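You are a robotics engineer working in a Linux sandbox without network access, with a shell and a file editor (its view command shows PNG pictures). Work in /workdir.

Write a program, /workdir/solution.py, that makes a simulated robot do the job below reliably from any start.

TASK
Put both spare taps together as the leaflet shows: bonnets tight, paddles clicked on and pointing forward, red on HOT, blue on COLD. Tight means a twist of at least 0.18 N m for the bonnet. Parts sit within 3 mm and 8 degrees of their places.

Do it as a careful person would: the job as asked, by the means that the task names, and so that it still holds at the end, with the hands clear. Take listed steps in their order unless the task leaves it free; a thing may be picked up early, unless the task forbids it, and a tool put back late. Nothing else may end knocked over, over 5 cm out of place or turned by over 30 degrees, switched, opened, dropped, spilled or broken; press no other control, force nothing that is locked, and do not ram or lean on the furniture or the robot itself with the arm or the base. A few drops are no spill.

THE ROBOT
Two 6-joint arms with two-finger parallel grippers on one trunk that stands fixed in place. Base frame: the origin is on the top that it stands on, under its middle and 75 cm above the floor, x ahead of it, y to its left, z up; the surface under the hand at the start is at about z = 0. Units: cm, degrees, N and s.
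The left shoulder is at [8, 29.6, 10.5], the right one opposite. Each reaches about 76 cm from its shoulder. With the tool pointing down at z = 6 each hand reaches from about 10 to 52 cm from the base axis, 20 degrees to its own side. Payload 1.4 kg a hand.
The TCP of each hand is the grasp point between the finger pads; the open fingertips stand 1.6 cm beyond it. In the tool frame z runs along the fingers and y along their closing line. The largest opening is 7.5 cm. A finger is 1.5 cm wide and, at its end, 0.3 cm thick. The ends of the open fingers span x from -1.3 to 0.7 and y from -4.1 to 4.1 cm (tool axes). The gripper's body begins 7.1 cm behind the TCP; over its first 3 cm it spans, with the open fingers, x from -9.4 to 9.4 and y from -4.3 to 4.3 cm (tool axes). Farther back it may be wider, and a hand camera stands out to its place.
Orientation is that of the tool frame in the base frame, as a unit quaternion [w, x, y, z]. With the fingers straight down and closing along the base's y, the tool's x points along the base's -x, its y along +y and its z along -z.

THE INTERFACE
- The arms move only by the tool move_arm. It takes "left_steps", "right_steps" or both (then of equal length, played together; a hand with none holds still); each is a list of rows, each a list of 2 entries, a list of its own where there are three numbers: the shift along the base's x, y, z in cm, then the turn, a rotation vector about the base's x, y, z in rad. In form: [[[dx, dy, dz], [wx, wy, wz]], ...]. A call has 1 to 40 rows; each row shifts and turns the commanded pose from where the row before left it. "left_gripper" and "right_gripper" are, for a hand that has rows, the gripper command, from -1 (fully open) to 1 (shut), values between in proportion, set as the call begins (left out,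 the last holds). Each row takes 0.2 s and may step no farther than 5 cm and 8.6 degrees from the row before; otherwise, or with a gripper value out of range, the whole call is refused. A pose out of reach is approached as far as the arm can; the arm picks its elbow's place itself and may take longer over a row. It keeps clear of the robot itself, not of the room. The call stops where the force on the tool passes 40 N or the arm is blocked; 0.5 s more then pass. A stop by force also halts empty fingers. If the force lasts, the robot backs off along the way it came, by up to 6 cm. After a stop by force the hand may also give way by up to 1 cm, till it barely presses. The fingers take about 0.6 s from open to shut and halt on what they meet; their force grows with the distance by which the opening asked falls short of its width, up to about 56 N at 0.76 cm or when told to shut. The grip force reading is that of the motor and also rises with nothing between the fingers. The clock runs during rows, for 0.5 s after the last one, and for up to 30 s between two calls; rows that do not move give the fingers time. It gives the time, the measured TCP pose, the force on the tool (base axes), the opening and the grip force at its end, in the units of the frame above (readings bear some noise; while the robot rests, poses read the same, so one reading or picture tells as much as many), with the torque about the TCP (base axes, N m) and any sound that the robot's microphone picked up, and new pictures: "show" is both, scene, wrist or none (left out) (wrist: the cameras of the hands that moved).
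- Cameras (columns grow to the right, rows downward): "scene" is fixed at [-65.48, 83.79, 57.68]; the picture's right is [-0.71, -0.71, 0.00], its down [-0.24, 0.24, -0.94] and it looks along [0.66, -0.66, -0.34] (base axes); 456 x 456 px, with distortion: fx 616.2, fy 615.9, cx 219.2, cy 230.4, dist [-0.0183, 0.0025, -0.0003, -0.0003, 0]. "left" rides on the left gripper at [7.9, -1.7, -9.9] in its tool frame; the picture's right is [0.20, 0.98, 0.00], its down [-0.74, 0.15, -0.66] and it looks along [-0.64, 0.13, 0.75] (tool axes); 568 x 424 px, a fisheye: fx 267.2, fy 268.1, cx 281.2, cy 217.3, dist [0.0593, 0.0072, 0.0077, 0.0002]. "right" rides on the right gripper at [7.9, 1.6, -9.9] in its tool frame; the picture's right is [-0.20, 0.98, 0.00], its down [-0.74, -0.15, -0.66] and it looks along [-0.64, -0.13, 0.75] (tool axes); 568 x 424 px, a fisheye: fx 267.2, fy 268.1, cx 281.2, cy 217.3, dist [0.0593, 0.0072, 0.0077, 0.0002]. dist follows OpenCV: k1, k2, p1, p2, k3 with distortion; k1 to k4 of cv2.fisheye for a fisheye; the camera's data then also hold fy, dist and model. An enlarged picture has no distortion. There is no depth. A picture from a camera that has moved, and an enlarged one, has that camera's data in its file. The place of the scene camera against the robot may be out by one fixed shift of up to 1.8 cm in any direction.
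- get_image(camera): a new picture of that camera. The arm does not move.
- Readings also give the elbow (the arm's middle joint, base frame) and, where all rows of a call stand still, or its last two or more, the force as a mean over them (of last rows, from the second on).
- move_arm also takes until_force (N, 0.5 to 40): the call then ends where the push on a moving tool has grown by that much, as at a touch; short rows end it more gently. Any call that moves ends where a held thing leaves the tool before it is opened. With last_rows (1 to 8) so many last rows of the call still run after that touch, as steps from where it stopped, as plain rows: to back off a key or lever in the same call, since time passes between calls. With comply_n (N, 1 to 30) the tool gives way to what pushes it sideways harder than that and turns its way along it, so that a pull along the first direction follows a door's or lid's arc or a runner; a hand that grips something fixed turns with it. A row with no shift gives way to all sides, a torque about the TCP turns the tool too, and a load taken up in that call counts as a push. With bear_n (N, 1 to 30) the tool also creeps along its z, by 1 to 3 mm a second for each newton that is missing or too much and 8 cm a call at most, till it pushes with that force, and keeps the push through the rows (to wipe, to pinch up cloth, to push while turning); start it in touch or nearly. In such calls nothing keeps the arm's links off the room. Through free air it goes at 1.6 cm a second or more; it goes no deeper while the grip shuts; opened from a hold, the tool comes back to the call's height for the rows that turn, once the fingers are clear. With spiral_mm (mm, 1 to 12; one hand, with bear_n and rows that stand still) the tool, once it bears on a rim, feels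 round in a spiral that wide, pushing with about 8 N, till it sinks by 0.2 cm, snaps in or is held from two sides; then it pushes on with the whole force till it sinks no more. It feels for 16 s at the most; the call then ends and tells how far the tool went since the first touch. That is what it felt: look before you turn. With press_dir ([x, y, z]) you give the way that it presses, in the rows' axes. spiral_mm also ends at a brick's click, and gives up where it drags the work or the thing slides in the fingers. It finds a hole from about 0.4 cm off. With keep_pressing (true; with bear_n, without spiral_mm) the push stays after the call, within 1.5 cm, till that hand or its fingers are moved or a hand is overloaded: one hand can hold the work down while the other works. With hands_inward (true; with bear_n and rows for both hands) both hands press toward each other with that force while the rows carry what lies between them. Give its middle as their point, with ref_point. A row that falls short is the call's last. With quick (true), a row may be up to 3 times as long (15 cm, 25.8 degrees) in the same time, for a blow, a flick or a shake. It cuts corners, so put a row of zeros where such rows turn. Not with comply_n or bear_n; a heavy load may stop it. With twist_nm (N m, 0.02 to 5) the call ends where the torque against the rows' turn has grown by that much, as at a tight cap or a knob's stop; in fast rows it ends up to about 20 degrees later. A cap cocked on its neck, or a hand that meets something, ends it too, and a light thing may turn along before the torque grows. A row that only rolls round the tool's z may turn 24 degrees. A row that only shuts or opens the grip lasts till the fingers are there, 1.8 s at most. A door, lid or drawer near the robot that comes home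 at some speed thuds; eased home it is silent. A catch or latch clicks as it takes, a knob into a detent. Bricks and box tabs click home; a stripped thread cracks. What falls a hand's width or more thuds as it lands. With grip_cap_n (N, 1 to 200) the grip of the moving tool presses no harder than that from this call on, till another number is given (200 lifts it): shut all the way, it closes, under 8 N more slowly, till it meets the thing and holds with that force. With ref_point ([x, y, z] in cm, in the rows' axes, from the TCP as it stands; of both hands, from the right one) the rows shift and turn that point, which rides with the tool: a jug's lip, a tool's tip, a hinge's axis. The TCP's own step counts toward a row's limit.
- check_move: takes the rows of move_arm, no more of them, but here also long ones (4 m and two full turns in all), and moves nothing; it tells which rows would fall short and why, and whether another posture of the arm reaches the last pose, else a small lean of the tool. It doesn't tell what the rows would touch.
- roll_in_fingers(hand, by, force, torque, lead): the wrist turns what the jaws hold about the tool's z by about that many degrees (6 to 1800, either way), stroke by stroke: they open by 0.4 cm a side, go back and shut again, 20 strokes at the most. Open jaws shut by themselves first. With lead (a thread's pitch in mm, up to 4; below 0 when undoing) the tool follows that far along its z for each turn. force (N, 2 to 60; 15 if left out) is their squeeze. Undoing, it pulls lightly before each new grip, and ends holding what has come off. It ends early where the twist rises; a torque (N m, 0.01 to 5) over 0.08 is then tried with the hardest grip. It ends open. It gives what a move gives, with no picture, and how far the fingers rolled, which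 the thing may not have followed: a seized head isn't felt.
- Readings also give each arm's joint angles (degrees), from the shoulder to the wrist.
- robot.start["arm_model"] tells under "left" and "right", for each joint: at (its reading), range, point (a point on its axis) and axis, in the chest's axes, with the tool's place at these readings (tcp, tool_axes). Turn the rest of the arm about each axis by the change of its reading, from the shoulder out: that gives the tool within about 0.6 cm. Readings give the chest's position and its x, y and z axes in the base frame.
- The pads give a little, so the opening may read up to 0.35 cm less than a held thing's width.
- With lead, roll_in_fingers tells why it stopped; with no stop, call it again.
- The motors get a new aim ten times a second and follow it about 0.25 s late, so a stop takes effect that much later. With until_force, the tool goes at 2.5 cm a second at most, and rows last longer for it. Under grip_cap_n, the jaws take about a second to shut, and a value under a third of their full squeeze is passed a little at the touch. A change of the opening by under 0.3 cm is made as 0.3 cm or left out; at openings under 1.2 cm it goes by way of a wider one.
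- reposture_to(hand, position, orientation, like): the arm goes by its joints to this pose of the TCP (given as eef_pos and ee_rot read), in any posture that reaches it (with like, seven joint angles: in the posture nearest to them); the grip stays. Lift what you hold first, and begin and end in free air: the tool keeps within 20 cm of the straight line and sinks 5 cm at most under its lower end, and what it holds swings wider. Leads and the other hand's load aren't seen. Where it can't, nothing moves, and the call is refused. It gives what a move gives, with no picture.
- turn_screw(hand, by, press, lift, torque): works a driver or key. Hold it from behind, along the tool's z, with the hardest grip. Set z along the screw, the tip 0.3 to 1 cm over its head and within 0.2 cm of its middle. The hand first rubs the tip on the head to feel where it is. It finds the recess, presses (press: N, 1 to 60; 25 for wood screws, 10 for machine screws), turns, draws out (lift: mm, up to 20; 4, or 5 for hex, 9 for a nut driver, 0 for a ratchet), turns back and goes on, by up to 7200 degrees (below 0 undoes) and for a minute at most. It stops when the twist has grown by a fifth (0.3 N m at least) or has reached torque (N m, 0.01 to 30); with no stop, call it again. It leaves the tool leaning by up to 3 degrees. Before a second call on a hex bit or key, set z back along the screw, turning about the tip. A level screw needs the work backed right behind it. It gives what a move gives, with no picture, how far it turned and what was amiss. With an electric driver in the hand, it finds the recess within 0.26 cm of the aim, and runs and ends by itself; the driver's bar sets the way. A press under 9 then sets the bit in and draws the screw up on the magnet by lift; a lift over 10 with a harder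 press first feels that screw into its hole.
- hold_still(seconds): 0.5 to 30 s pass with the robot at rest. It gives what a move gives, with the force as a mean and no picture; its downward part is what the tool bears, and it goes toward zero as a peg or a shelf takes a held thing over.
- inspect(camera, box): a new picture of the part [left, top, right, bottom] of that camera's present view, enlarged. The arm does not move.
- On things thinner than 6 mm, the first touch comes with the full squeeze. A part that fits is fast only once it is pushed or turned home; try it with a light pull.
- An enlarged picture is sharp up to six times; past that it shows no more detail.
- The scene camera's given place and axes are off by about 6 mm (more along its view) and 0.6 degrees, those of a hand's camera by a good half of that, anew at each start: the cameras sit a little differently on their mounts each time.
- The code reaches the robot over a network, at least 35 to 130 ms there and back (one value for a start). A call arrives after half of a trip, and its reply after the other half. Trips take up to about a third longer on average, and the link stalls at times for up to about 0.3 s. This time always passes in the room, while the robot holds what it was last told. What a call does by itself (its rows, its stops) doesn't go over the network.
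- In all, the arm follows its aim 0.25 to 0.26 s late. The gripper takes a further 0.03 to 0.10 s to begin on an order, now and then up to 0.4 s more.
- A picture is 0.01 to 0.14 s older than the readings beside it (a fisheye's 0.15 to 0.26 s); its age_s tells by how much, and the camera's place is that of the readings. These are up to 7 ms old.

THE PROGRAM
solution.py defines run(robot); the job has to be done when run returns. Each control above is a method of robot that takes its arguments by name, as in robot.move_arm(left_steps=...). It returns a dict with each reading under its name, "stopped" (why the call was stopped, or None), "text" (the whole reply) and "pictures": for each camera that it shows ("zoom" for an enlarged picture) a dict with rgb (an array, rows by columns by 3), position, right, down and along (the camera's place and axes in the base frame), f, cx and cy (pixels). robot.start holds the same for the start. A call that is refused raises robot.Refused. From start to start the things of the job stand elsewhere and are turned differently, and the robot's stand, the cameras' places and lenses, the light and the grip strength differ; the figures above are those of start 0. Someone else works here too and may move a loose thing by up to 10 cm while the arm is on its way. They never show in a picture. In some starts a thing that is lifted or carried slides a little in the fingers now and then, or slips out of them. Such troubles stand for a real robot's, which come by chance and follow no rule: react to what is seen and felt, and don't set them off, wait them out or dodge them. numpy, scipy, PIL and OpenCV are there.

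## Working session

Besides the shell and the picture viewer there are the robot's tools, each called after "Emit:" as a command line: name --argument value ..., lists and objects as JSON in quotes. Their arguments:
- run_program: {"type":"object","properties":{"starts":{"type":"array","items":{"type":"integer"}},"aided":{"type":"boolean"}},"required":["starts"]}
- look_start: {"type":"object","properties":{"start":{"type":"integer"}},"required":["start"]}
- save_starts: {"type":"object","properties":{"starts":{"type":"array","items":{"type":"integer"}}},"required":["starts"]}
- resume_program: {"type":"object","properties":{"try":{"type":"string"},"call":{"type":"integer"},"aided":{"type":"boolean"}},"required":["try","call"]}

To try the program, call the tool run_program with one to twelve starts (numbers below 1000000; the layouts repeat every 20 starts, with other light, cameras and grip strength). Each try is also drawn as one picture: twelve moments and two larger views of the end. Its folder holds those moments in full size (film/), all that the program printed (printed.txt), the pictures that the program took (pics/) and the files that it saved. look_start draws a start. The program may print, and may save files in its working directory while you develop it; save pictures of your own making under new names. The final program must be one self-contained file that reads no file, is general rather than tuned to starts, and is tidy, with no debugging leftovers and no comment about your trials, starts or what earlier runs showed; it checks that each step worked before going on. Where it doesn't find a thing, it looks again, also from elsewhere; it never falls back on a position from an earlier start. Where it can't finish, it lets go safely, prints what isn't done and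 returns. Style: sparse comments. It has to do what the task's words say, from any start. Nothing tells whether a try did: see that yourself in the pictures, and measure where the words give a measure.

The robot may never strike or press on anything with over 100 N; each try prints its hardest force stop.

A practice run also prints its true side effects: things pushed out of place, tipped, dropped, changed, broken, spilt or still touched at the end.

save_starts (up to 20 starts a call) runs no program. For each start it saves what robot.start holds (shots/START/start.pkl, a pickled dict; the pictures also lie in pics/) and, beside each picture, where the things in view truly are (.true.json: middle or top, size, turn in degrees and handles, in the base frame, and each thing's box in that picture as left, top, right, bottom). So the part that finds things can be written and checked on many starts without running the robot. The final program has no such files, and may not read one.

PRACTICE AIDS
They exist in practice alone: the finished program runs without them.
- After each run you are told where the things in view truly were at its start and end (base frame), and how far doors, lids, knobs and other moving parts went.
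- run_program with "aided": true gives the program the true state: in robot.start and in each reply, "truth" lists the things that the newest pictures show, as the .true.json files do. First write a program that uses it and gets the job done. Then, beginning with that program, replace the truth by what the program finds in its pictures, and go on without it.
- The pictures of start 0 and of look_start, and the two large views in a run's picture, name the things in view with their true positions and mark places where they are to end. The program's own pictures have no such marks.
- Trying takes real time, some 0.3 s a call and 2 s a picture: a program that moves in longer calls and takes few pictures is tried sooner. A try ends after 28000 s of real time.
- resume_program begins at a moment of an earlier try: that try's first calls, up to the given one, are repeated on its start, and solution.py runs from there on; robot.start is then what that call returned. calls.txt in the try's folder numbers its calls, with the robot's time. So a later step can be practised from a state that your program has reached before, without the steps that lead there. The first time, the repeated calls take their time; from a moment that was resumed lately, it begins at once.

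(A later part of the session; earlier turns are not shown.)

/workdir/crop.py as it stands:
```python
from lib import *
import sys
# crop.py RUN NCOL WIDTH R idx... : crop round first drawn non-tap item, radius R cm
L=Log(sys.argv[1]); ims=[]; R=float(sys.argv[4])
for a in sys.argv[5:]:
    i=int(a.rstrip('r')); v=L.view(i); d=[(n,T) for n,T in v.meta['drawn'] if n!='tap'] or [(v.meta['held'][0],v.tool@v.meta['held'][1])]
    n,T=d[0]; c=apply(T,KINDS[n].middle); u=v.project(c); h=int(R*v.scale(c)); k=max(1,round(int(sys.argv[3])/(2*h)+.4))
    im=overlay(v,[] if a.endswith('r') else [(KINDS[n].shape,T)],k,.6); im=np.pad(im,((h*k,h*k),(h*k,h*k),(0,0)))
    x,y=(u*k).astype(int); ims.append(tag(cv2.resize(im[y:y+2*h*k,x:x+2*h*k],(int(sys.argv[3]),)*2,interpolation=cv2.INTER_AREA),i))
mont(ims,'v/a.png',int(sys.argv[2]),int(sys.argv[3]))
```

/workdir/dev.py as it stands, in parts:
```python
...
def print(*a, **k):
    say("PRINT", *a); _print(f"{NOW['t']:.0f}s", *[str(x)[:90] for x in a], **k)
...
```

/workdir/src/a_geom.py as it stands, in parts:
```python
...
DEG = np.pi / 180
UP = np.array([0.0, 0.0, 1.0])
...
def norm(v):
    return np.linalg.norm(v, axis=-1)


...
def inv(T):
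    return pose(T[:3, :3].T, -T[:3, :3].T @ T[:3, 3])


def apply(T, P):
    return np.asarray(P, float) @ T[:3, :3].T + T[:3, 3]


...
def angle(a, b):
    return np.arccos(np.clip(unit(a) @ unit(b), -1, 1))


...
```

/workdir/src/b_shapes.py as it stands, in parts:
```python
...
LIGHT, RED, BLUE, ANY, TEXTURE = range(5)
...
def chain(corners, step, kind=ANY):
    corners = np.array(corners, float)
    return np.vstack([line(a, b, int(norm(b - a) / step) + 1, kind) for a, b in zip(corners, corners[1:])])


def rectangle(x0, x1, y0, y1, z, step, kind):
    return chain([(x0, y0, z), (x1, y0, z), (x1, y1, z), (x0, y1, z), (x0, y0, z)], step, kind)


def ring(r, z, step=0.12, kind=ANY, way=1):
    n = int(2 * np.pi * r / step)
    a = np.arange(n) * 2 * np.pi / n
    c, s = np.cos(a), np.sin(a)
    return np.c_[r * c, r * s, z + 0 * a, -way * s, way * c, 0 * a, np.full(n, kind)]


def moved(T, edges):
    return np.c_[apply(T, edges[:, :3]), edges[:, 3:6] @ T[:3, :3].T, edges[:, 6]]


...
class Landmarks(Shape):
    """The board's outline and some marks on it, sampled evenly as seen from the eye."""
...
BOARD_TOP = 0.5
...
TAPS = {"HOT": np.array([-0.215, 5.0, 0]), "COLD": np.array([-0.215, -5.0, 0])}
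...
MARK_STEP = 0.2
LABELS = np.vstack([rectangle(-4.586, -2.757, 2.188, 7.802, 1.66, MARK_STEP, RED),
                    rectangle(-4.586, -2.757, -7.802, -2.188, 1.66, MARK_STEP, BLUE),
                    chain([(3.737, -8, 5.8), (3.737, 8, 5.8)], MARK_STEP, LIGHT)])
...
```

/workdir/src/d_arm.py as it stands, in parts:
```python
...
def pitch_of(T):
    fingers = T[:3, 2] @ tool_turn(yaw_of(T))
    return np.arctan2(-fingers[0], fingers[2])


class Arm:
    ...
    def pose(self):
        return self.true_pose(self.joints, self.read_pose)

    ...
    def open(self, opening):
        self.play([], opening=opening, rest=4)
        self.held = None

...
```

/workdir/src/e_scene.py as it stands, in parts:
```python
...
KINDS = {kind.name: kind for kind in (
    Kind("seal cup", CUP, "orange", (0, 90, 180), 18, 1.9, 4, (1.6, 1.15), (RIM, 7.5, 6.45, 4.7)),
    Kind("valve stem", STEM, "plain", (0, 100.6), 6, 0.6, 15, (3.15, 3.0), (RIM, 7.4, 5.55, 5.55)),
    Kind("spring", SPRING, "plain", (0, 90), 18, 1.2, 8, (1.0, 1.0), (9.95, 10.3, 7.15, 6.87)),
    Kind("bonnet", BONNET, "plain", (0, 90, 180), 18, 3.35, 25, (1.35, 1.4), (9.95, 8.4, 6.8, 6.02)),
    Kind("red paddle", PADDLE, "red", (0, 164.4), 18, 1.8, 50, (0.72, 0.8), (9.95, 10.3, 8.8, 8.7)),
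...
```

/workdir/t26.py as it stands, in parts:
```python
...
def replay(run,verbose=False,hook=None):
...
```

```bash
cd /workdir && cat > ed.py <<'E'
def sub(path, a, b, n=1):
    path='/workdir/src/'+[f for f in __import__('os').listdir('/workdir/src') if f.startswith(path)][0] if len(path)==1 else path
    s=open(path).read(); assert s.count(a)>=1,(path,a); open(path,'w').write(s.replace(a,b,n))
E
python3 - <<'E'
from ed import sub
sub('b','''LABELS = np.vstack([rectangle(-4.586, -2.757, 2.188, 7.802, 1.66, MARK_STEP, RED),
                    rectangle(-4.586, -2.757, -7.802, -2.188, 1.66, MARK_STEP, BLUE),
                    chain([(3.737, -8, 5.8), (3.737, 8, 5.8)], MARK_STEP, LIGHT)])
BOARD = rectangle(-12.45, 12.45, 28.885, -28.885, BOARD_TOP, MARK_STEP, LIGHT)
TAG = rectangle(-12.067, -10.844, -6.023, 6.023, BOARD_TOP, MARK_STEP, LIGHT)
BORE = ring(0.992, 7.046, 0.2, LIGHT, -1)
''','''LABELS = np.vstack([rectangle(-4.595, -2.765, 2.19, 7.795, 1.605, MARK_STEP, RED),
                    rectangle(-4.595, -2.765, -7.795, -2.19, 1.605, MARK_STEP, BLUE)])
BOARD = rectangle(-12.445, 12.47, 28.915, -28.915, 0.4, MARK_STEP, LIGHT)
TAG = rectangle(-12.075, -10.85, -6.0, 6.0, BOARD_TOP, MARK_STEP, LIGHT)
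''')
sub('b','''2] = 0.03''','''2] = 0.05''')
sub('e','''        on_holder = np.vstack([LABELS] + [moved(pose(p=at), BORE) for name, at in TAPS.items() if not self.fitted[name]])
        return Landmarks([TAG, moved(self.holder_on_board, on_holder)], solids=''','''        return Landmarks([TAG, moved(self.holder_on_board, LABELS)], solids=''')
sub('c','''np.full((len(xs), len(ys)), 1.66)''','''np.full((len(xs), len(ys)), 1.6)''')
sub('f','''BOARD - [0, 0, 0.4, 0, 0, 0, 0]''','''BOARD - [0, 0, 0.35, 0, 0, 0, 0]''')
E
timeout 500 python3 t26.py q 017_start103 017_start117;  timeout 500 python3 t27.py 017_start103 017_start117
```

```text
241 valve stem not seen
new 39 mean [-0.78, 0.02, -0.46] sd [0.54, 0.64, 0.64]
old 39 mean [-0.95, -0.06, -0.88] sd [1.19, 1.58, 1.18]
71
['board x+ top', 'board x- bot', 'board x- top', 'board y bot', 'board y top', 'label x -2.8', 'label x -4.6', 'label y 2.2', 'label y 7.8', 'tag x -10.8', 'tag x -12.1', 'tag y']
rms 0.2105973286414585
geom gain 0.00352165845861458 {'board x+ top': 0.013, 'board x- bot': 0.018, 'board x- top': -0.012, 'board y bot': -0.018, 'board y top': 0.03, 'label x -2.8': -0.002, 'label x -4.6': -0.004, 'label y 2.2': -0.005, 'label y 7.8': -0.001, 'tag x -10.8': 0.002, 'tag x -12.1': -0.003, 'tag y': 0.0, 'z label': -0.009, 'z wall': -0.0, 'z bore': -0.0, 'z top': -0.026, 'f': -0.0, 'cx': -0.0, 'cy': 0.0, 'k1': -0.0, 'px': -0.0}
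geom+px gain 0.00582380541057439 {'board x+ top': 0.024, 'board x- bot': 0.035, 'board x- top': 0.004, 'board y bot': -0.028, 'board y top': 0.036, 'label x -2.8': 0.023, 'label x -4.6': 0.026, 'label y 2.2': 0.02, 'label y 7.8': 0.034, 'tag x -10.8': 0.019, 'tag x -12.1': 0.03, 'tag y': 0.035, 'z label': -0.016, 'z wall': -0.0, 'z bore': -0.0, 'z top': -0.011, 'f': 0.0, 'cx': -0.0, 'cy': 0.0, 'k1': -0.0, 'px': -0.294}
all gain 0.006435350351800051 {'board x+ top': 0.032, 'board x- bot': 0.037, 'board x- top': 0.008, 'board y bot': -0.027, 'board y top': 0.026, 'label x -2.8': 0.023, 'label x -4.6': 0.026, 'label y 2.2': 0.022, 'label y 7.8': 0.032, 'tag x -10.8': 0.02, 'tag x -12.1': 0.029, 'tag y': 0.036, 'z label': -0.012, 'z wall': -0.0, 'z bore': -0.0, 'z top': -0.017, 'f': 0.324, 'cx': -0.867, 'cy': 0.59, 'k1': -0.109, 'px': -0.303}
```

```bash
cd /workdir && rm -f v/a.png && grep -n "spring\|held\|tap " runs/017_start117/trace.txt | sed -n '/choose.*spring/,$p' | head -40 | cut -c1-170; grep -n "held" runs/017_start103/trace.txt | tail -22 | cut -c1-150
```

```text
229:[328 c328 330s]  choose right cost 1.8 G [ 23.62 -22.35   2.6 ] yaw 23 pitch -0  spring [ 23.62 -22.35   1.17] lean 0 yaw 0 sc 0.67
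231:[333 c333 341s]   sight 333 spring 0.65
232:[334 c334 341s]   relocate 334 spring [ 23.53 -22.25   1.17] lean 0 yaw -0 sc 0.67 [-0.06 -0.08 -0.23]
233:[335 c335 341s]  choose right cost 1.8 G [ 23.53 -22.25   2.6 ] yaw 24 pitch -0  spring [ 23.53 -22.25   1.17] lean 0 yaw -0 sc 0.65
234:[337 c337 344s]   relocate 337 spring [ 23.4  -22.22   1.16] lean 0 yaw 0 sc 0.62 [-1.35  0.35 -0.16]
237:[340 c340 349s]   held 340 True 0.62 open 1.16 mid [-0.33  0.    1.47] moved [-3.26  0.01  0.04] [-0.05 -0.14 -0.01]
240:[345 c345 353s]   held 345 True 0.68 open 1.16 mid [-0.32 -0.    1.6 ] moved [ 0.11 -0.05  1.32] [ 0.01 -0.39  0.07]
241:[345 c345 353s]   tap 345 COLD moved [-0.38  0.96  0.59] part [ -1.01   0.61 118.39] lean [-0.41 -0.51]
242:[351 c351 358s]   held 351 True 0.62 open 1.16 mid [-0.31 -0.01  1.61] moved [ 0.07 -0.05  0.1 ] [-0.04  0.28  0.07]
243:[351 c351 358s]   tap 351 COLD moved [ 0.38 -0.61  0.32] part [  0.32   0.37 102.8 ] lean [-0.06  0.17]
245:[355 c355 364s]   on_tap 355 (array([0.  , 0.  , 6.91]), np.float64(0.36), 'yaw', np.float64(0.0))
246:[355 c355 364s] ==== insist fit ['spring', ['HOT']]
247:[355 c355 364s]  choose left cost 4.0 G [32.21 17.69  2.63] yaw -25 pitch 15  spring [32.37 17.62  1.21] lean 0 yaw 0 sc 0.63
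249:[361 c361 371s]   sight 361 spring 0.74
250:[362 c362 371s]   relocate 362 spring [32.15 17.5   1.15] lean 0 yaw 0 sc 0.78 [0.1  0.03 0.01]
251:[362 c362 371s]  choose left cost 4.0 G [31.99 17.57  2.58] yaw -26 pitch 15  spring [32.15 17.5   1.15] lean 0 yaw 0 sc 0.74
252:[364 c364 379s]   relocate 364 spring [32.06 17.55  1.12] lean 0 yaw 0 sc 0.69 [-0.84  0.49 -0.29]
255:[368 c368 385s]   held 368 True 0.72 open 1.18 mid [-0.05  0.02  1.37] moved [-2.16  0.21  0.08] [-0.17  1.05  0.03]
258:[372 c372 390s]   held 372 True 0.77 open 1.18 mid [-0.04  0.03  1.46] moved [0.05 0.08 0.85] [ 0.01 -5.58 -0.04]
259:[372 c372 390s]   tap 372 HOT moved [ 0.71 -0.22  0.58] part [ -0.33  -0.7  119.26] lean [-3.45  4.88]
260:[377 c377 395s]   held 377 True 0.77 open 1.18 mid [-0.06  0.04  1.46] moved [-0.14  0.09 -0.04] [ 0.03 -0.82 -0.05]
261:[377 c377 395s]   tap 377 HOT moved [0.59 0.89 0.97] part [ -0.55  -0.83 102.59] lean [-0.27  0.43]
262:[382 c382 399s]   held 382 True 0.77 open 1.18 mid [-0.07  0.04  1.47] moved [-0.07  0.03  0.1 ] [ 0.02  0.07 -0.02]
263:[382 c382 399s]   tap 382 HOT moved [-0.3  -0.2   0.32] part [  0.14   0.25 103.04] lean [ 0.22 -0.28]
266:[387 c387 406s]   on_tap 387 (array([0.01, 0.  , 7.03]), np.float64(0.53), 'yaw', np.float64(0.0))
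276:[398 c398 423s]   held 398 True 0.82 open 3.29 mid [-0.05 -0.02  1.07] moved [-0.59 -0.16 -1.56] [ 0.39 -0.47  0.09]
278:[400 c400 427s]   stop/heard: stopped in row 10 (right hand): the held thing left the tool; the comm None
279:[400 c400 427s] PRINT stopped in row 10 (right hand): the held thing left the tool; trying again
292:[413 c413 445s]   held 413 True 0.88 open 3.25 mid [-0.13 -0.01  0.99] moved [-1.21 -0.05 -1.62] [-0.05 -0.07  0.05]
295:[417 c417 451s]   held 417 True 0.81 open 3.25 mid [-0.12 -0.01  0.98] moved [ 0.18 -0.02 -0.09] [0.05 0.21 0.01]
296:[417 c417 451s]   tap 417 COLD moved [0.69 0.33 0.39] part [ -1.26  -1.93 121.08] lean [-0.12  0.43]
297:[422 c422 456s]   held 422 True 0.83 open 3.25 mid [-0.12 -0.    0.97] moved [-0.    0.02 -0.08] [ 0.08 -0.01 -0.01]
298:[422 c422 456s]   tap 422 COLD moved [-0.48  0.14  0.57] part [ 0.68 -0.02 84.68] lean [0.03 0.1 ]
299:[426 c426 460s]   held 426 True 0.83 open 3.25 mid [-0.12 -0.    0.97] moved [ 0.   -0.   -0.03] [-0.   -0.04  0.  ]
300:[426 c426 460s]   tap 426 COLD moved [-0.35  0.43  0.8 ] part [ 0.14 -0.23 83.78] lean [ 0.03 -0.04]
303:[430 c430 465s]   on_tap 430 (array([-0.02,  0.01,  6.94]), np.float64(0.8), 'yaw', np.float64(0.0))
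395:[411 c411 566s]   held 411 True 0.75 open 0.53 mid [1.06 0.01 1.76] moved [ 0.05 -0.01  0.03] [-0.05  0.05  0.09]
407:[426 c426 599s]   held 426 True 0.84 open 0.49 mid [ 0.05 -0.03  2.11] moved [ 0.37 -0.25 -0.22] [ 0.26 -0.66 -0.01]
410:[430 c430 603s]   held 430 True 0.75 open 0.49 mid [ 0.05 -0.02  2.1 ] moved [ 0.07  0.   -0.06] [ 0.03 -0.14  0.  ]
412:[436 c436 609s]   held 436 True 0.73 open 0.49 mid [ 0.06 -0.02  2.09] moved [ 0.08  0.02 -0.14] [ 0.01 -0.03  0.01]
414:[441 c441 613s]   held 441 True 0.77 open 0.49 mid [ 0.07 -0.02  2.07] moved [ 0.06  0.01 -0.18] [ 0. -0.  0.]
437:[455 c455 642s]   held 455 True 0.72 open 1.12 mid [ 0.12 -0.01  1.3 ] moved [-0.01 -0.08 -0.14] [ 0.02 -1.53 -0.04]
440:[459 c459 648s]   held 459 True 0.79 open 1.12 mid [ 0.13 -0.02  1.36] moved [ 0.09 -0.12  0.6 ] [-0.11 -2.91  0.03]
442:[465 c465 654s]   held 465 True 0.78 open 1.12 mid [ 0.12 -0.03  1.35] moved [-0.09 -0.07 -0.11] [ 0.1  -1.05 -0.08]
444:[469 c469 657s]   held 469 True 0.79 open 1.12 mid [ 0.12 -0.03  1.35] moved [-0.   -0.04 -0.01] [ 0.16 -0.19 -0.09]
457:[485 c485 683s]   held 485 True 0.62 open 1.15 mid [-0.04  0.02  1.44] moved [-2.56  0.19 -0.08] [ 0.01 -0.18 -0.14]
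460:[489 c489 687s]   held 489 True 0.65 open 1.15 mid [-0.05  0.02  1.46] moved [-0.09 -0.02  0.18] [ 0.04 -0.74 -0.02]
462:[495 c495 693s]   held 495 True 0.66 open 1.15 mid [-0.04  0.02  1.53] moved [0.1  0.06 0.68] [-0.17 -1.57  0.09]
464:[497 c497 695s]   held 497 True 0.68 open 1.15 mid [-0.06  0.03  1.51] moved [-0.21  0.08 -0.14] [-0.14 -2.13  0.06]
466:[502 c502 699s]   held 502 True 0.69 open 1.15 mid [-0.06  0.03  1.51] moved [ 0.01  0.01 -0.08] [-0.23  0.28  0.11]
468:[505 c505 702s]   held 505 True 0.68 open 1.15 mid [-0.05  0.03  1.5 ] moved [ 0.02  0.02 -0.11] [-0.01  0.76 -0.01]
477:[512 c512 710s]   held 512 True 0.69 open 1.15 mid [-0.04  0.04  1.6 ] moved [0.17 0.06 1.03] [-0.07 -0.63  0.02]
479:[518 c518 716s]   held 518 True 0.65 open 1.15 mid [-0.04  0.05  1.6 ] moved [-0.06  0.13  0.06] [-0.05 -1.05 -0.03]
481:[521 c521 718s]   held 521 True 0.67 open 1.15 mid [-0.05  0.07  1.61] moved [-0.06  0.15  0.01] [-0.11 -0.39 -0.02]
483:[523 c523 720s]   held 523 True 0.69 open 1.15 mid [-0.06  0.07  1.62] moved [-0.14  0.05  0.13] [ 0.05 -0.5  -0.04]
492:[530 c530 728s]   held 530 True 0.69 open 1.15 mid [-0.08  0.08  1.62] moved [-0.14  0.02  0.02] [-0.09 -0.68  0.04]
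494:[536 c536 734s]   held 536 True 0.72 open 1.15 mid [-0.08  0.08  1.61] moved [-0.05  0.01 -0.07] [ 0.   -0.38 -0.01]
496:[539 c539 737s]   held 539 True 0.72 open 1.15 mid [-0.08  0.08  1.61] moved [-0.02  0.   -0.04] [ 0.01 -0.06 -0.  ]
```

```bash
cd /workdir && timeout 100 python3 crop.py 017_start117 4 380 1.3 334r 337r 340r 345r 351r 364r 368r 377r && cp v/a.png v/b.png && timeout 100 python3 crop.py 017_start103 4 380 1.3 449r 451r 455r 465r 479r 482r 485r 495r && python3 -c "
import cv2,numpy as np
cv2.imwrite('v/a.png',np.vstack([cv2.imread('v/b.png'),cv2.imread('v/a.png')]))"
```

```text
(no output)
```

View /workdir/v/a.png

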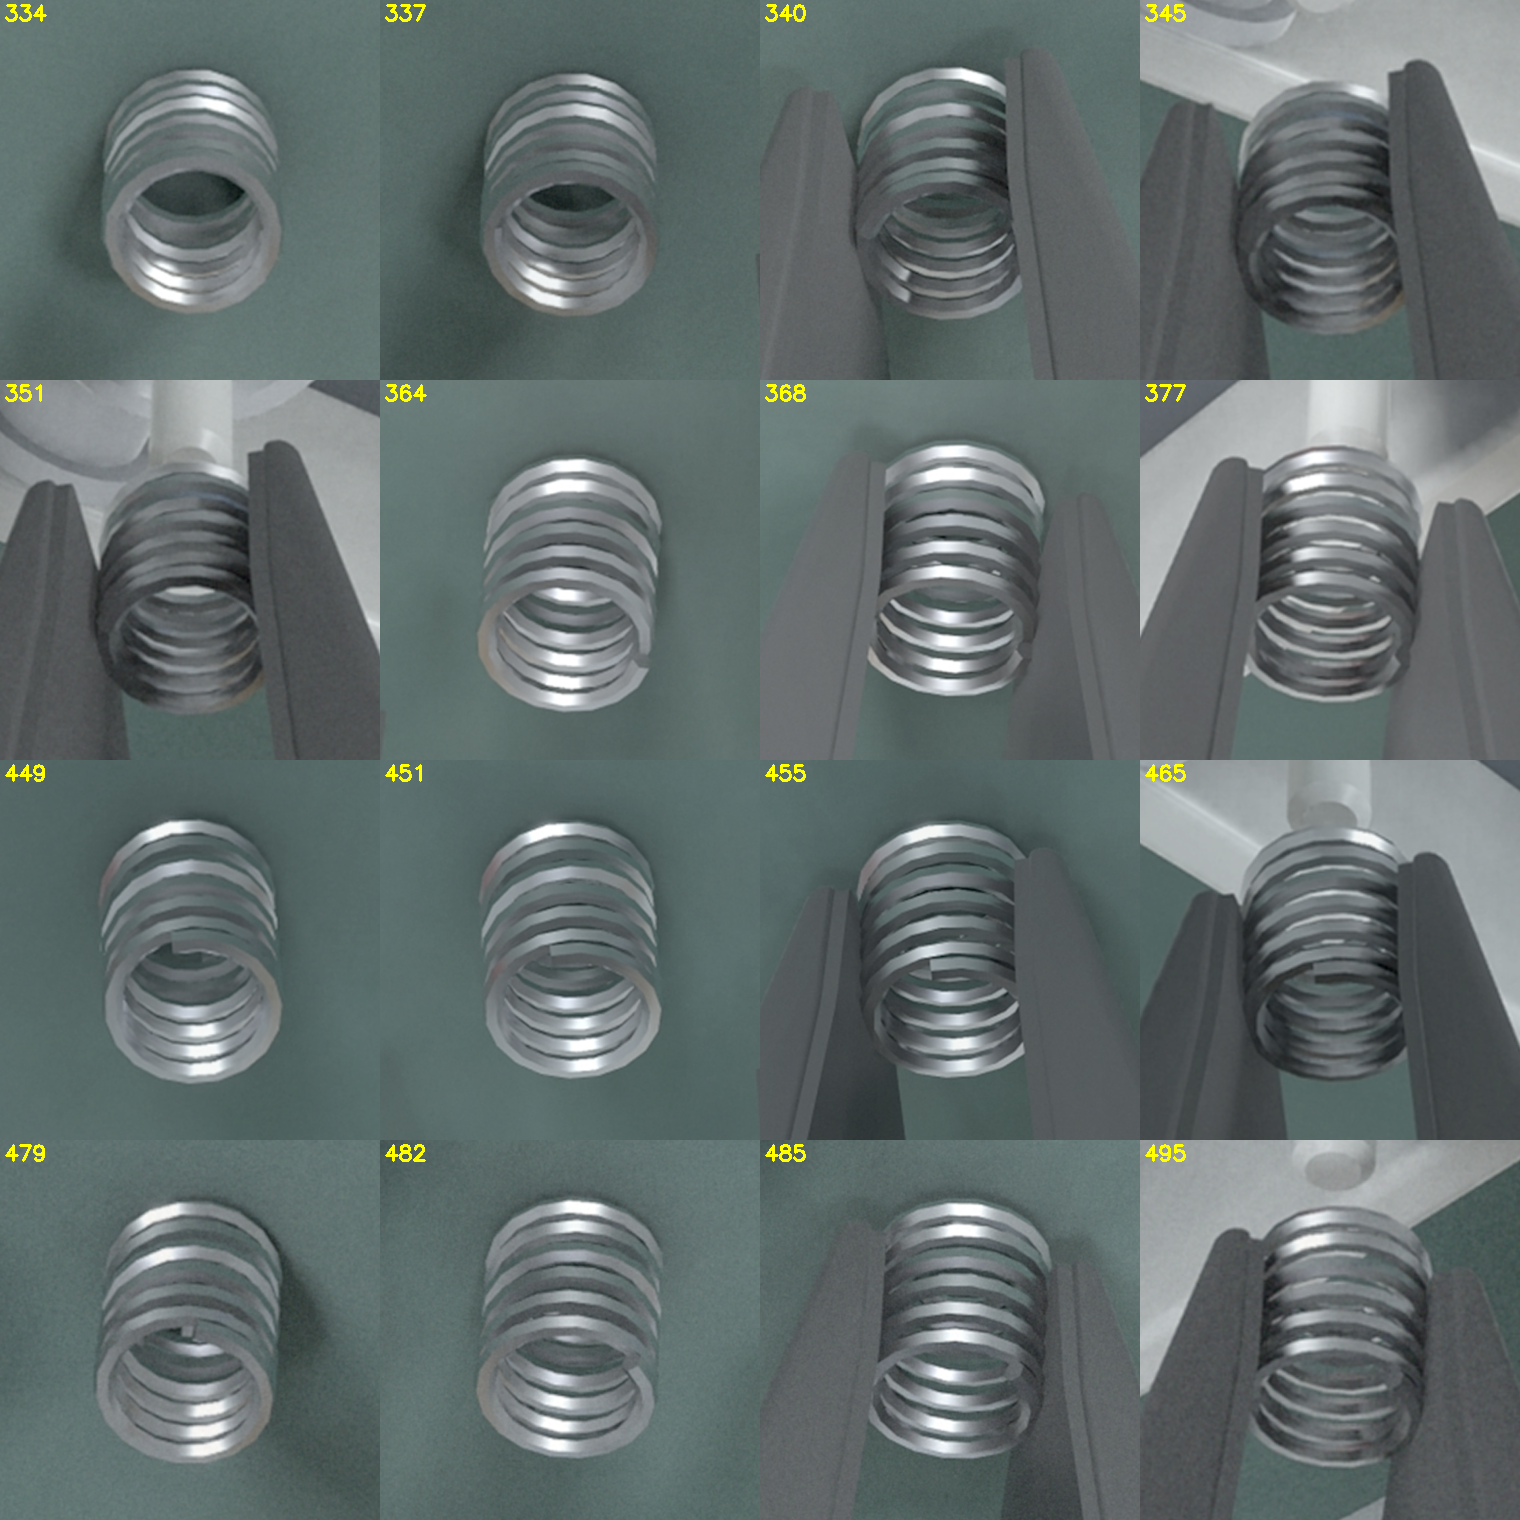

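```bash
cd /workdir && cat > t28.py <<'E'
from t26 import *
for run in sys.argv[1:]:
    L,out=replay(run); last=None
    for i,v,B,board,truth,bx in out:
        m=v.meta
        if not m['held'] or bx[2]-bx[0]>215: continue
        k=m['held'][0]; d=dict(m['drawn'])
        if k not in d or len([1 for n,_ in m['drawn'] if n!='tap'])>1: continue
        H=inv(m['tool'])@d[k]; mid=apply(H,KINDS[k].middle)
        if norm(mid)>4: continue
        c=min((x for x in truth if x['name']==k),key=lambda x:norm(np.array(x['centre'])-apply(B@v.tool,mid)),default=None)
        if c is None: continue
        t=apply(inv(B@v.tool),c['centre'])
        print(i,k[:6],m['arm'][0],'z %.0f p %.0f'%(v.tool[2,3],pitch_of(v.tool)/DEG),'true',t*10,'tilt',c['tilt'],'| est-true',(mid-t)*10,'tilt %.0f'%(angle((v.tool@H)[:3,2],UP)/DEG))
E
timeout 500 python3 t28.py 017_start103 017_start117
```

```text
58 seal c r z 3 p 0 true [ 1.3 -0.8 16.6] tilt 0 | est-true [-0.8  0.8  0.6] tilt 0
64 seal c r z 8 p 0 true [ 1.3  0.3 16.2] tilt 1 | est-true [-0.7 -0.3  1. ] tilt 0
76 seal c r z 3 p 0 true [ 0.7  0.2 15.9] tilt 0 | est-true [-2.5 -0.   1.9] tilt 1
80 seal c r z 12 p -0 true [-0.1 -0.6 16.7] tilt 1 | est-true [-1.8  0.8  1.1] tilt 1
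86 seal c r z 10 p -0 true [ 0.4 -0.9 16.1] tilt 1 | est-true [-2.3  1.1  1.7] tilt 1
88 seal c r z 10 p -0 true [ 0.8 -1.5 16.4] tilt 1 | est-true [-2.7  1.8  1.5] tilt 0
90 seal c r z 10 p -0 true [ 0.1 -1.2 16.3] tilt 1 | est-true [-2.   1.5  1.5] tilt 0
105 seal c r z 3 p 0 true [ 0.7  0.6 15.9] tilt 3 | est-true [-0.1 -0.6 -0.3] tilt 1
334 seal c r z 4 p -0 true [ 1.5 -0.4 16.9] tilt 0 | est-true [-1.5  0.5  0.1] tilt 0
338 seal c r z 12 p 0 true [ 1.5  0.3 16.1] tilt 1 | est-true [-1.8 -0.1  1.1] tilt 2
344 seal c r z 10 p -1 true [ 1.  -0.4 16.8] tilt 1 | est-true [-1.4  0.6  0.4] tilt 0
347 seal c r z 10 p -1 true [ 1.9 -1.7 16.3] tilt 1 | est-true [-2.3  1.8  1.1] tilt 0
349 seal c r z 10 p -1 true [ 1.3 -1.6 16.2] tilt 1 | est-true [-1.7  1.8  1.1] tilt 1
365 valve  r z 5 p -0 true [ 0.1 -1.2 20.7] tilt 0 | est-true [-1.1  1.1 -0.7] tilt 1
370 valve  r z 13 p -0 true [-0.6 -0.3 20.4] tilt 0 | est-true [-0.3  0.1 -0.4] tilt 1
376 valve  r z 12 p -1 true [ 0.1 -0.5 21.1] tilt 1 | est-true [-1.   0.3 -1. ] tilt 1
381 valve  r z 12 p -1 true [-0.7  0.3 21.2] tilt 1 | est-true [-0.2 -0.5 -1.2] tilt 0
383 valve  r z 12 p -1 true [ 0.4 -0.4 21.2] tilt 1 | est-true [-1.2  0.3 -1.4] tilt 0
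388 valve  r z 12 p -1 true [ 0.3 -0.4 21.2] tilt 1 | est-true [-1.2  0.2 -1.2] tilt 0
404 valve  l z 4 p 47 true [12.2  0.3 18. ] tilt 0 | est-true [-1.6 -0.2 -0.4] tilt 1
411 valve  l z 9 p 45 true [11.1 -0.3 18.8] tilt 1 | est-true [-0.5  0.4 -1.3] tilt 1
426 valve  r z 5 p 0 true [ 1.   1.3 21. ] tilt 1 | est-true [-0.6 -1.6  0.1] tilt 1
430 valve  r z 14 p -0 true [ 1.5 -0.1 20.9] tilt 1 | est-true [-1.  -0.1  0.1] tilt 1
436 valve  r z 12 p -0 true [ 1.  -0.6 20.5] tilt 1 | est-true [-0.4  0.3  0.4] tilt 1
441 valve  r z 12 p -1 true [ 1.8  0.1 21.5] tilt 1 | est-true [-1.2 -0.3 -0.8] tilt 1
455 spring r z 2 p 15 true [ 3.2 -1.7 12.1] tilt 0 | est-true [-2.   1.7  1. ] tilt 1
459 spring r z 14 p 14 true [ 2.  -0.1 12.2] tilt 2 | est-true [-0.7 -0.1  1.5] tilt 3
465 spring r z 12 p 10 true [ 2.4  0.  11.6] tilt 5 | est-true [-1.1 -0.3  1.9] tilt 1
469 spring r z 12 p 9 true [ 2.2 -0.5 12.4] tilt 6 | est-true [-1.   0.3  1.1] tilt 1
485 spring l z 2 p 15 true [ 2.5  1.2 11.1] tilt 0 | est-true [-2.8 -1.   3.3] tilt 0
489 spring l z 14 p 16 true [ 2.1 -0.8 11. ] tilt 1 | est-true [-2.6  0.9  3.6] tilt 1
495 spring l z 13 p 15 true [ 2.3 -0.5 11.7] tilt 0 | est-true [-2.6  0.7  3.6] tilt 2
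497 spring l z 13 p 13 true [ 2.5 -0.4 11.3] tilt 2 | est-true [-3.   0.7  3.8] tilt 2
502 spring l z 12 p 10 true [ 2.9 -0.7 11.8] tilt 5 | est-true [-3.5  1.1  3.2] tilt 0
505 spring l z 13 p 11 true [ 2.4 -0.9 12.2] tilt 4 | est-true [-2.9  1.3  2.8] tilt 0
512 spring l z 14 p 11 true [ 2.1 -0.8 11.3] tilt 4 | est-true [-2.5  1.2  4.7] tilt 0
518 spring l z 13 p 11 true [ 1.8  0.2 11.2] tilt 4 | est-true [-2.2  0.3  4.8] tilt 1
521 spring l z 13 p 10 true [ 1.9  1.7 11. ] tilt 5 | est-true [-2.4 -1.1  5.1] tilt 1
523 spring l z 13 p 9 true [ 1.9  1.  11. ] tilt 5 | est-true [-2.5 -0.2  5.2] tilt 1
530 spring l z 14 p 9 true [ 3.  -0.6 11. ] tilt 6 | est-true [-3.8  1.4  5.2] tilt 0
536 spring l z 13 p 9 true [ 2.2 -1.9 10.7] tilt 6 | est-true [-3.   2.7  5.5] tilt 1
539 spring l z 13 p 8 true [ 2.3 -2.  11. ] tilt 7 | est-true [-3.1  2.7  5.1] tilt 0
61 seal c r z 3 p 0 true [ 1.3 -0.1 15.8] tilt 1 | est-true [-3.6  0.2  1.5] tilt 1
65 seal c r z 12 p -0 true [-0.  -0.2 15.9] tilt 1 | est-true [-2.3  0.4  1.5] tilt 0
71 seal c r z 10 p -0 true [ 1.  -1.8 15.7] tilt 1 | est-true [-3.3  2.1  1.7] tilt 1
75 seal c r z 10 p -1 true [ 1.  -1.5 14.9] tilt 1 | est-true [-3.3  1.7  2.3] tilt 0
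88 seal c r z 3 p 0 true [ 1.6  0.1 16.7] tilt 0 | est-true [-1.8 -0.1  0.2] tilt 1
94 seal c r z 8 p -1 true [ 0.1 -0.  16.7] tilt 1 | est-true [-0.2  0.   0.2] tilt 1
106 seal c r z 3 p -0 true [ 0.3 -1.3 15.5] tilt 1 | est-true [-1.3  1.5  0.9] tilt 0
110 seal c r z 12 p -0 true [ 1.   0.2 15.6] tilt 1 | est-true [-2.1  0.   1.1] tilt 1
113 seal c r z 10 p -1 true [ 0.6 -1.8 15.7] tilt 1 | est-true [-1.8  2.   0.9] tilt 1
118 seal c r z 10 p -1 true [ 0.7 -1.5 16.3] tilt 1 | est-true [-1.9  1.8  0.4] tilt 0
121 seal c r z 10 p -0 true [ 1.4 -1.9 16.1] tilt 1 | est-true [-2.5  2.1  0.7] tilt 0
144 valve  r z 5 p -0 true [ 0.4 -1.7 21.3] tilt 0 | est-true [-0.7  1.5 -0.6] tilt 0
149 valve  r z 13 p -0 true [ 0.8 -0.8 21.5] tilt 0 | est-true [-1.1  0.7 -0.6] tilt 1
155 valve  r z 12 p -1 true [-0.6 -1.8 21.5] tilt 2 | est-true [-1.   1.6 -0.9] tilt 0
160 valve  r z 12 p -1 true [-0.2 -2.6 20.9] tilt 3 | est-true [-1.3  2.4 -0.5] tilt 0
167 valve  r z 13 p -1 true [ 0.  -0.4 21.1] tilt 2 | est-true [-1.4  0.3 -0.9] tilt 0
170 valve  r z 12 p -1 true [-0.8 -0.2 21.2] tilt 2 | est-true [-0.6  0.1 -0.8] tilt 2
174 valve  r z 12 p -3 true [-0.5  0.2 21. ] tilt 1 | est-true [-0.8 -0.4 -0.4] tilt 1
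181 valve  r z 13 p -4 true [-0.8 -0.1 20.8] tilt 1 | est-true [-0.4 -0.1 -0.2] tilt 0
184 valve  r z 12 p -4 true [ 0.2 -0.4 21.5] tilt 1 | est-true [-1.4  0.2 -1. ] tilt 0
189 valve  r z 12 p -3 true [-0.2 -1.4 21. ] tilt 0 | est-true [-0.9  1.3 -0.6] tilt 1
264 valve  l z 4 p 0 true [-0.4  1.  21.8] tilt 0 | est-true [ 0.5 -1.  -1.2] tilt 0
269 valve  l z 12 p 1 true [-1.4 -0.7 16.5] tilt 1 | est-true [1.1 0.8 3.3] tilt 3
275 valve  l z 11 p -1 true [-1.6 -1.6 17.6] tilt 2 | est-true [1.3 1.7 2.2] tilt 1
280 valve  l z 11 p -1 true [-2.  -1.7 17.6] tilt 1 | est-true [1.7 1.8 2.1] tilt 1
285 valve  l z 11 p -1 true [-2.  -2.5 17.1] tilt 1 | est-true [1.7 2.6 2.6] tilt 1
290 valve  l z 11 p -0 true [-2.5 -2.3 17.4] tilt 1 | est-true [2.2 2.4 2.3] tilt 1
301 valve  l z 13 p -2 true [-1.1 -0.7 20.6] tilt 1 | est-true [ 0.8  0.8 -1. ] tilt 1
307 valve  l z 12 p -2 true [-1.4 -0.2 20.1] tilt 1 | est-true [ 1.   0.3 -0.2] tilt 0
311 valve  l z 11 p -2 true [-1.3 -0.6 20.4] tilt 2 | est-true [ 0.9  0.7 -0.5] tilt 0
314 valve  l z 12 p -2 true [-0.9 -0.9 19.9] tilt 2 | est-true [0.6 1.  0. ] tilt 0
319 valve  l z 11 p -2 true [-0.9 -1.  20.9] tilt 2 | est-true [ 0.5  1.1 -0.9] tilt 0
340 spring r z 3 p 0 true [-1.4  0.1 13.4] tilt 0 | est-true [-1.9 -0.1  1.3] tilt 0
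345 spring r z 14 p 0 true [-1.9 -0.3 11.8] tilt 0 | est-true [-1.4  0.3  4.2] tilt 1
351 spring r z 13 p -0 true [-1.6  0.6 12.1] tilt 0 | est-true [-1.5 -0.7  4. ] tilt 0
368 spring l z 3 p 15 true [ 0.9 -0.4 13.4] tilt 0 | est-true [-1.4  0.6  0.3] tilt 1
372 spring l z 14 p 16 true [ 1.1 -0.9 13.8] tilt 1 | est-true [-1.5  1.2  0.8] tilt 6
377 spring l z 12 p 10 true [ 0.5 -2.1 13.4] tilt 5 | est-true [-1.1  2.5  1.1] tilt 0
382 spring l z 12 p 9 true [ 0.3 -1.5 13.3] tilt 5 | est-true [-0.9  1.9  1.3] tilt 0
398 bonnet r z 3 p -0 true [ 0.3 -0.2 11.4] tilt 0 | est-true [-0.8  0.  -0.7] tilt 0
413 bonnet r z 3 p 0 true [-0.2  0.7  9.5] tilt 0 | est-true [-1.2 -0.7  0.3] tilt 0
417 bonnet r z 14 p 0 true [-0.2 -0.1  9.2] tilt 1 | est-true [-1.   0.   0.6] tilt 0
422 bonnet r z 11 p 0 true [-0.7 -0.3  9.9] tilt 0 | est-true [-0.5  0.3 -0.2] tilt 0
426 bonnet r z 11 p 0 true [-1.3 -1.  10.2] tilt 0 | est-true [ 0.1  1.  -0.5] tilt 0
```

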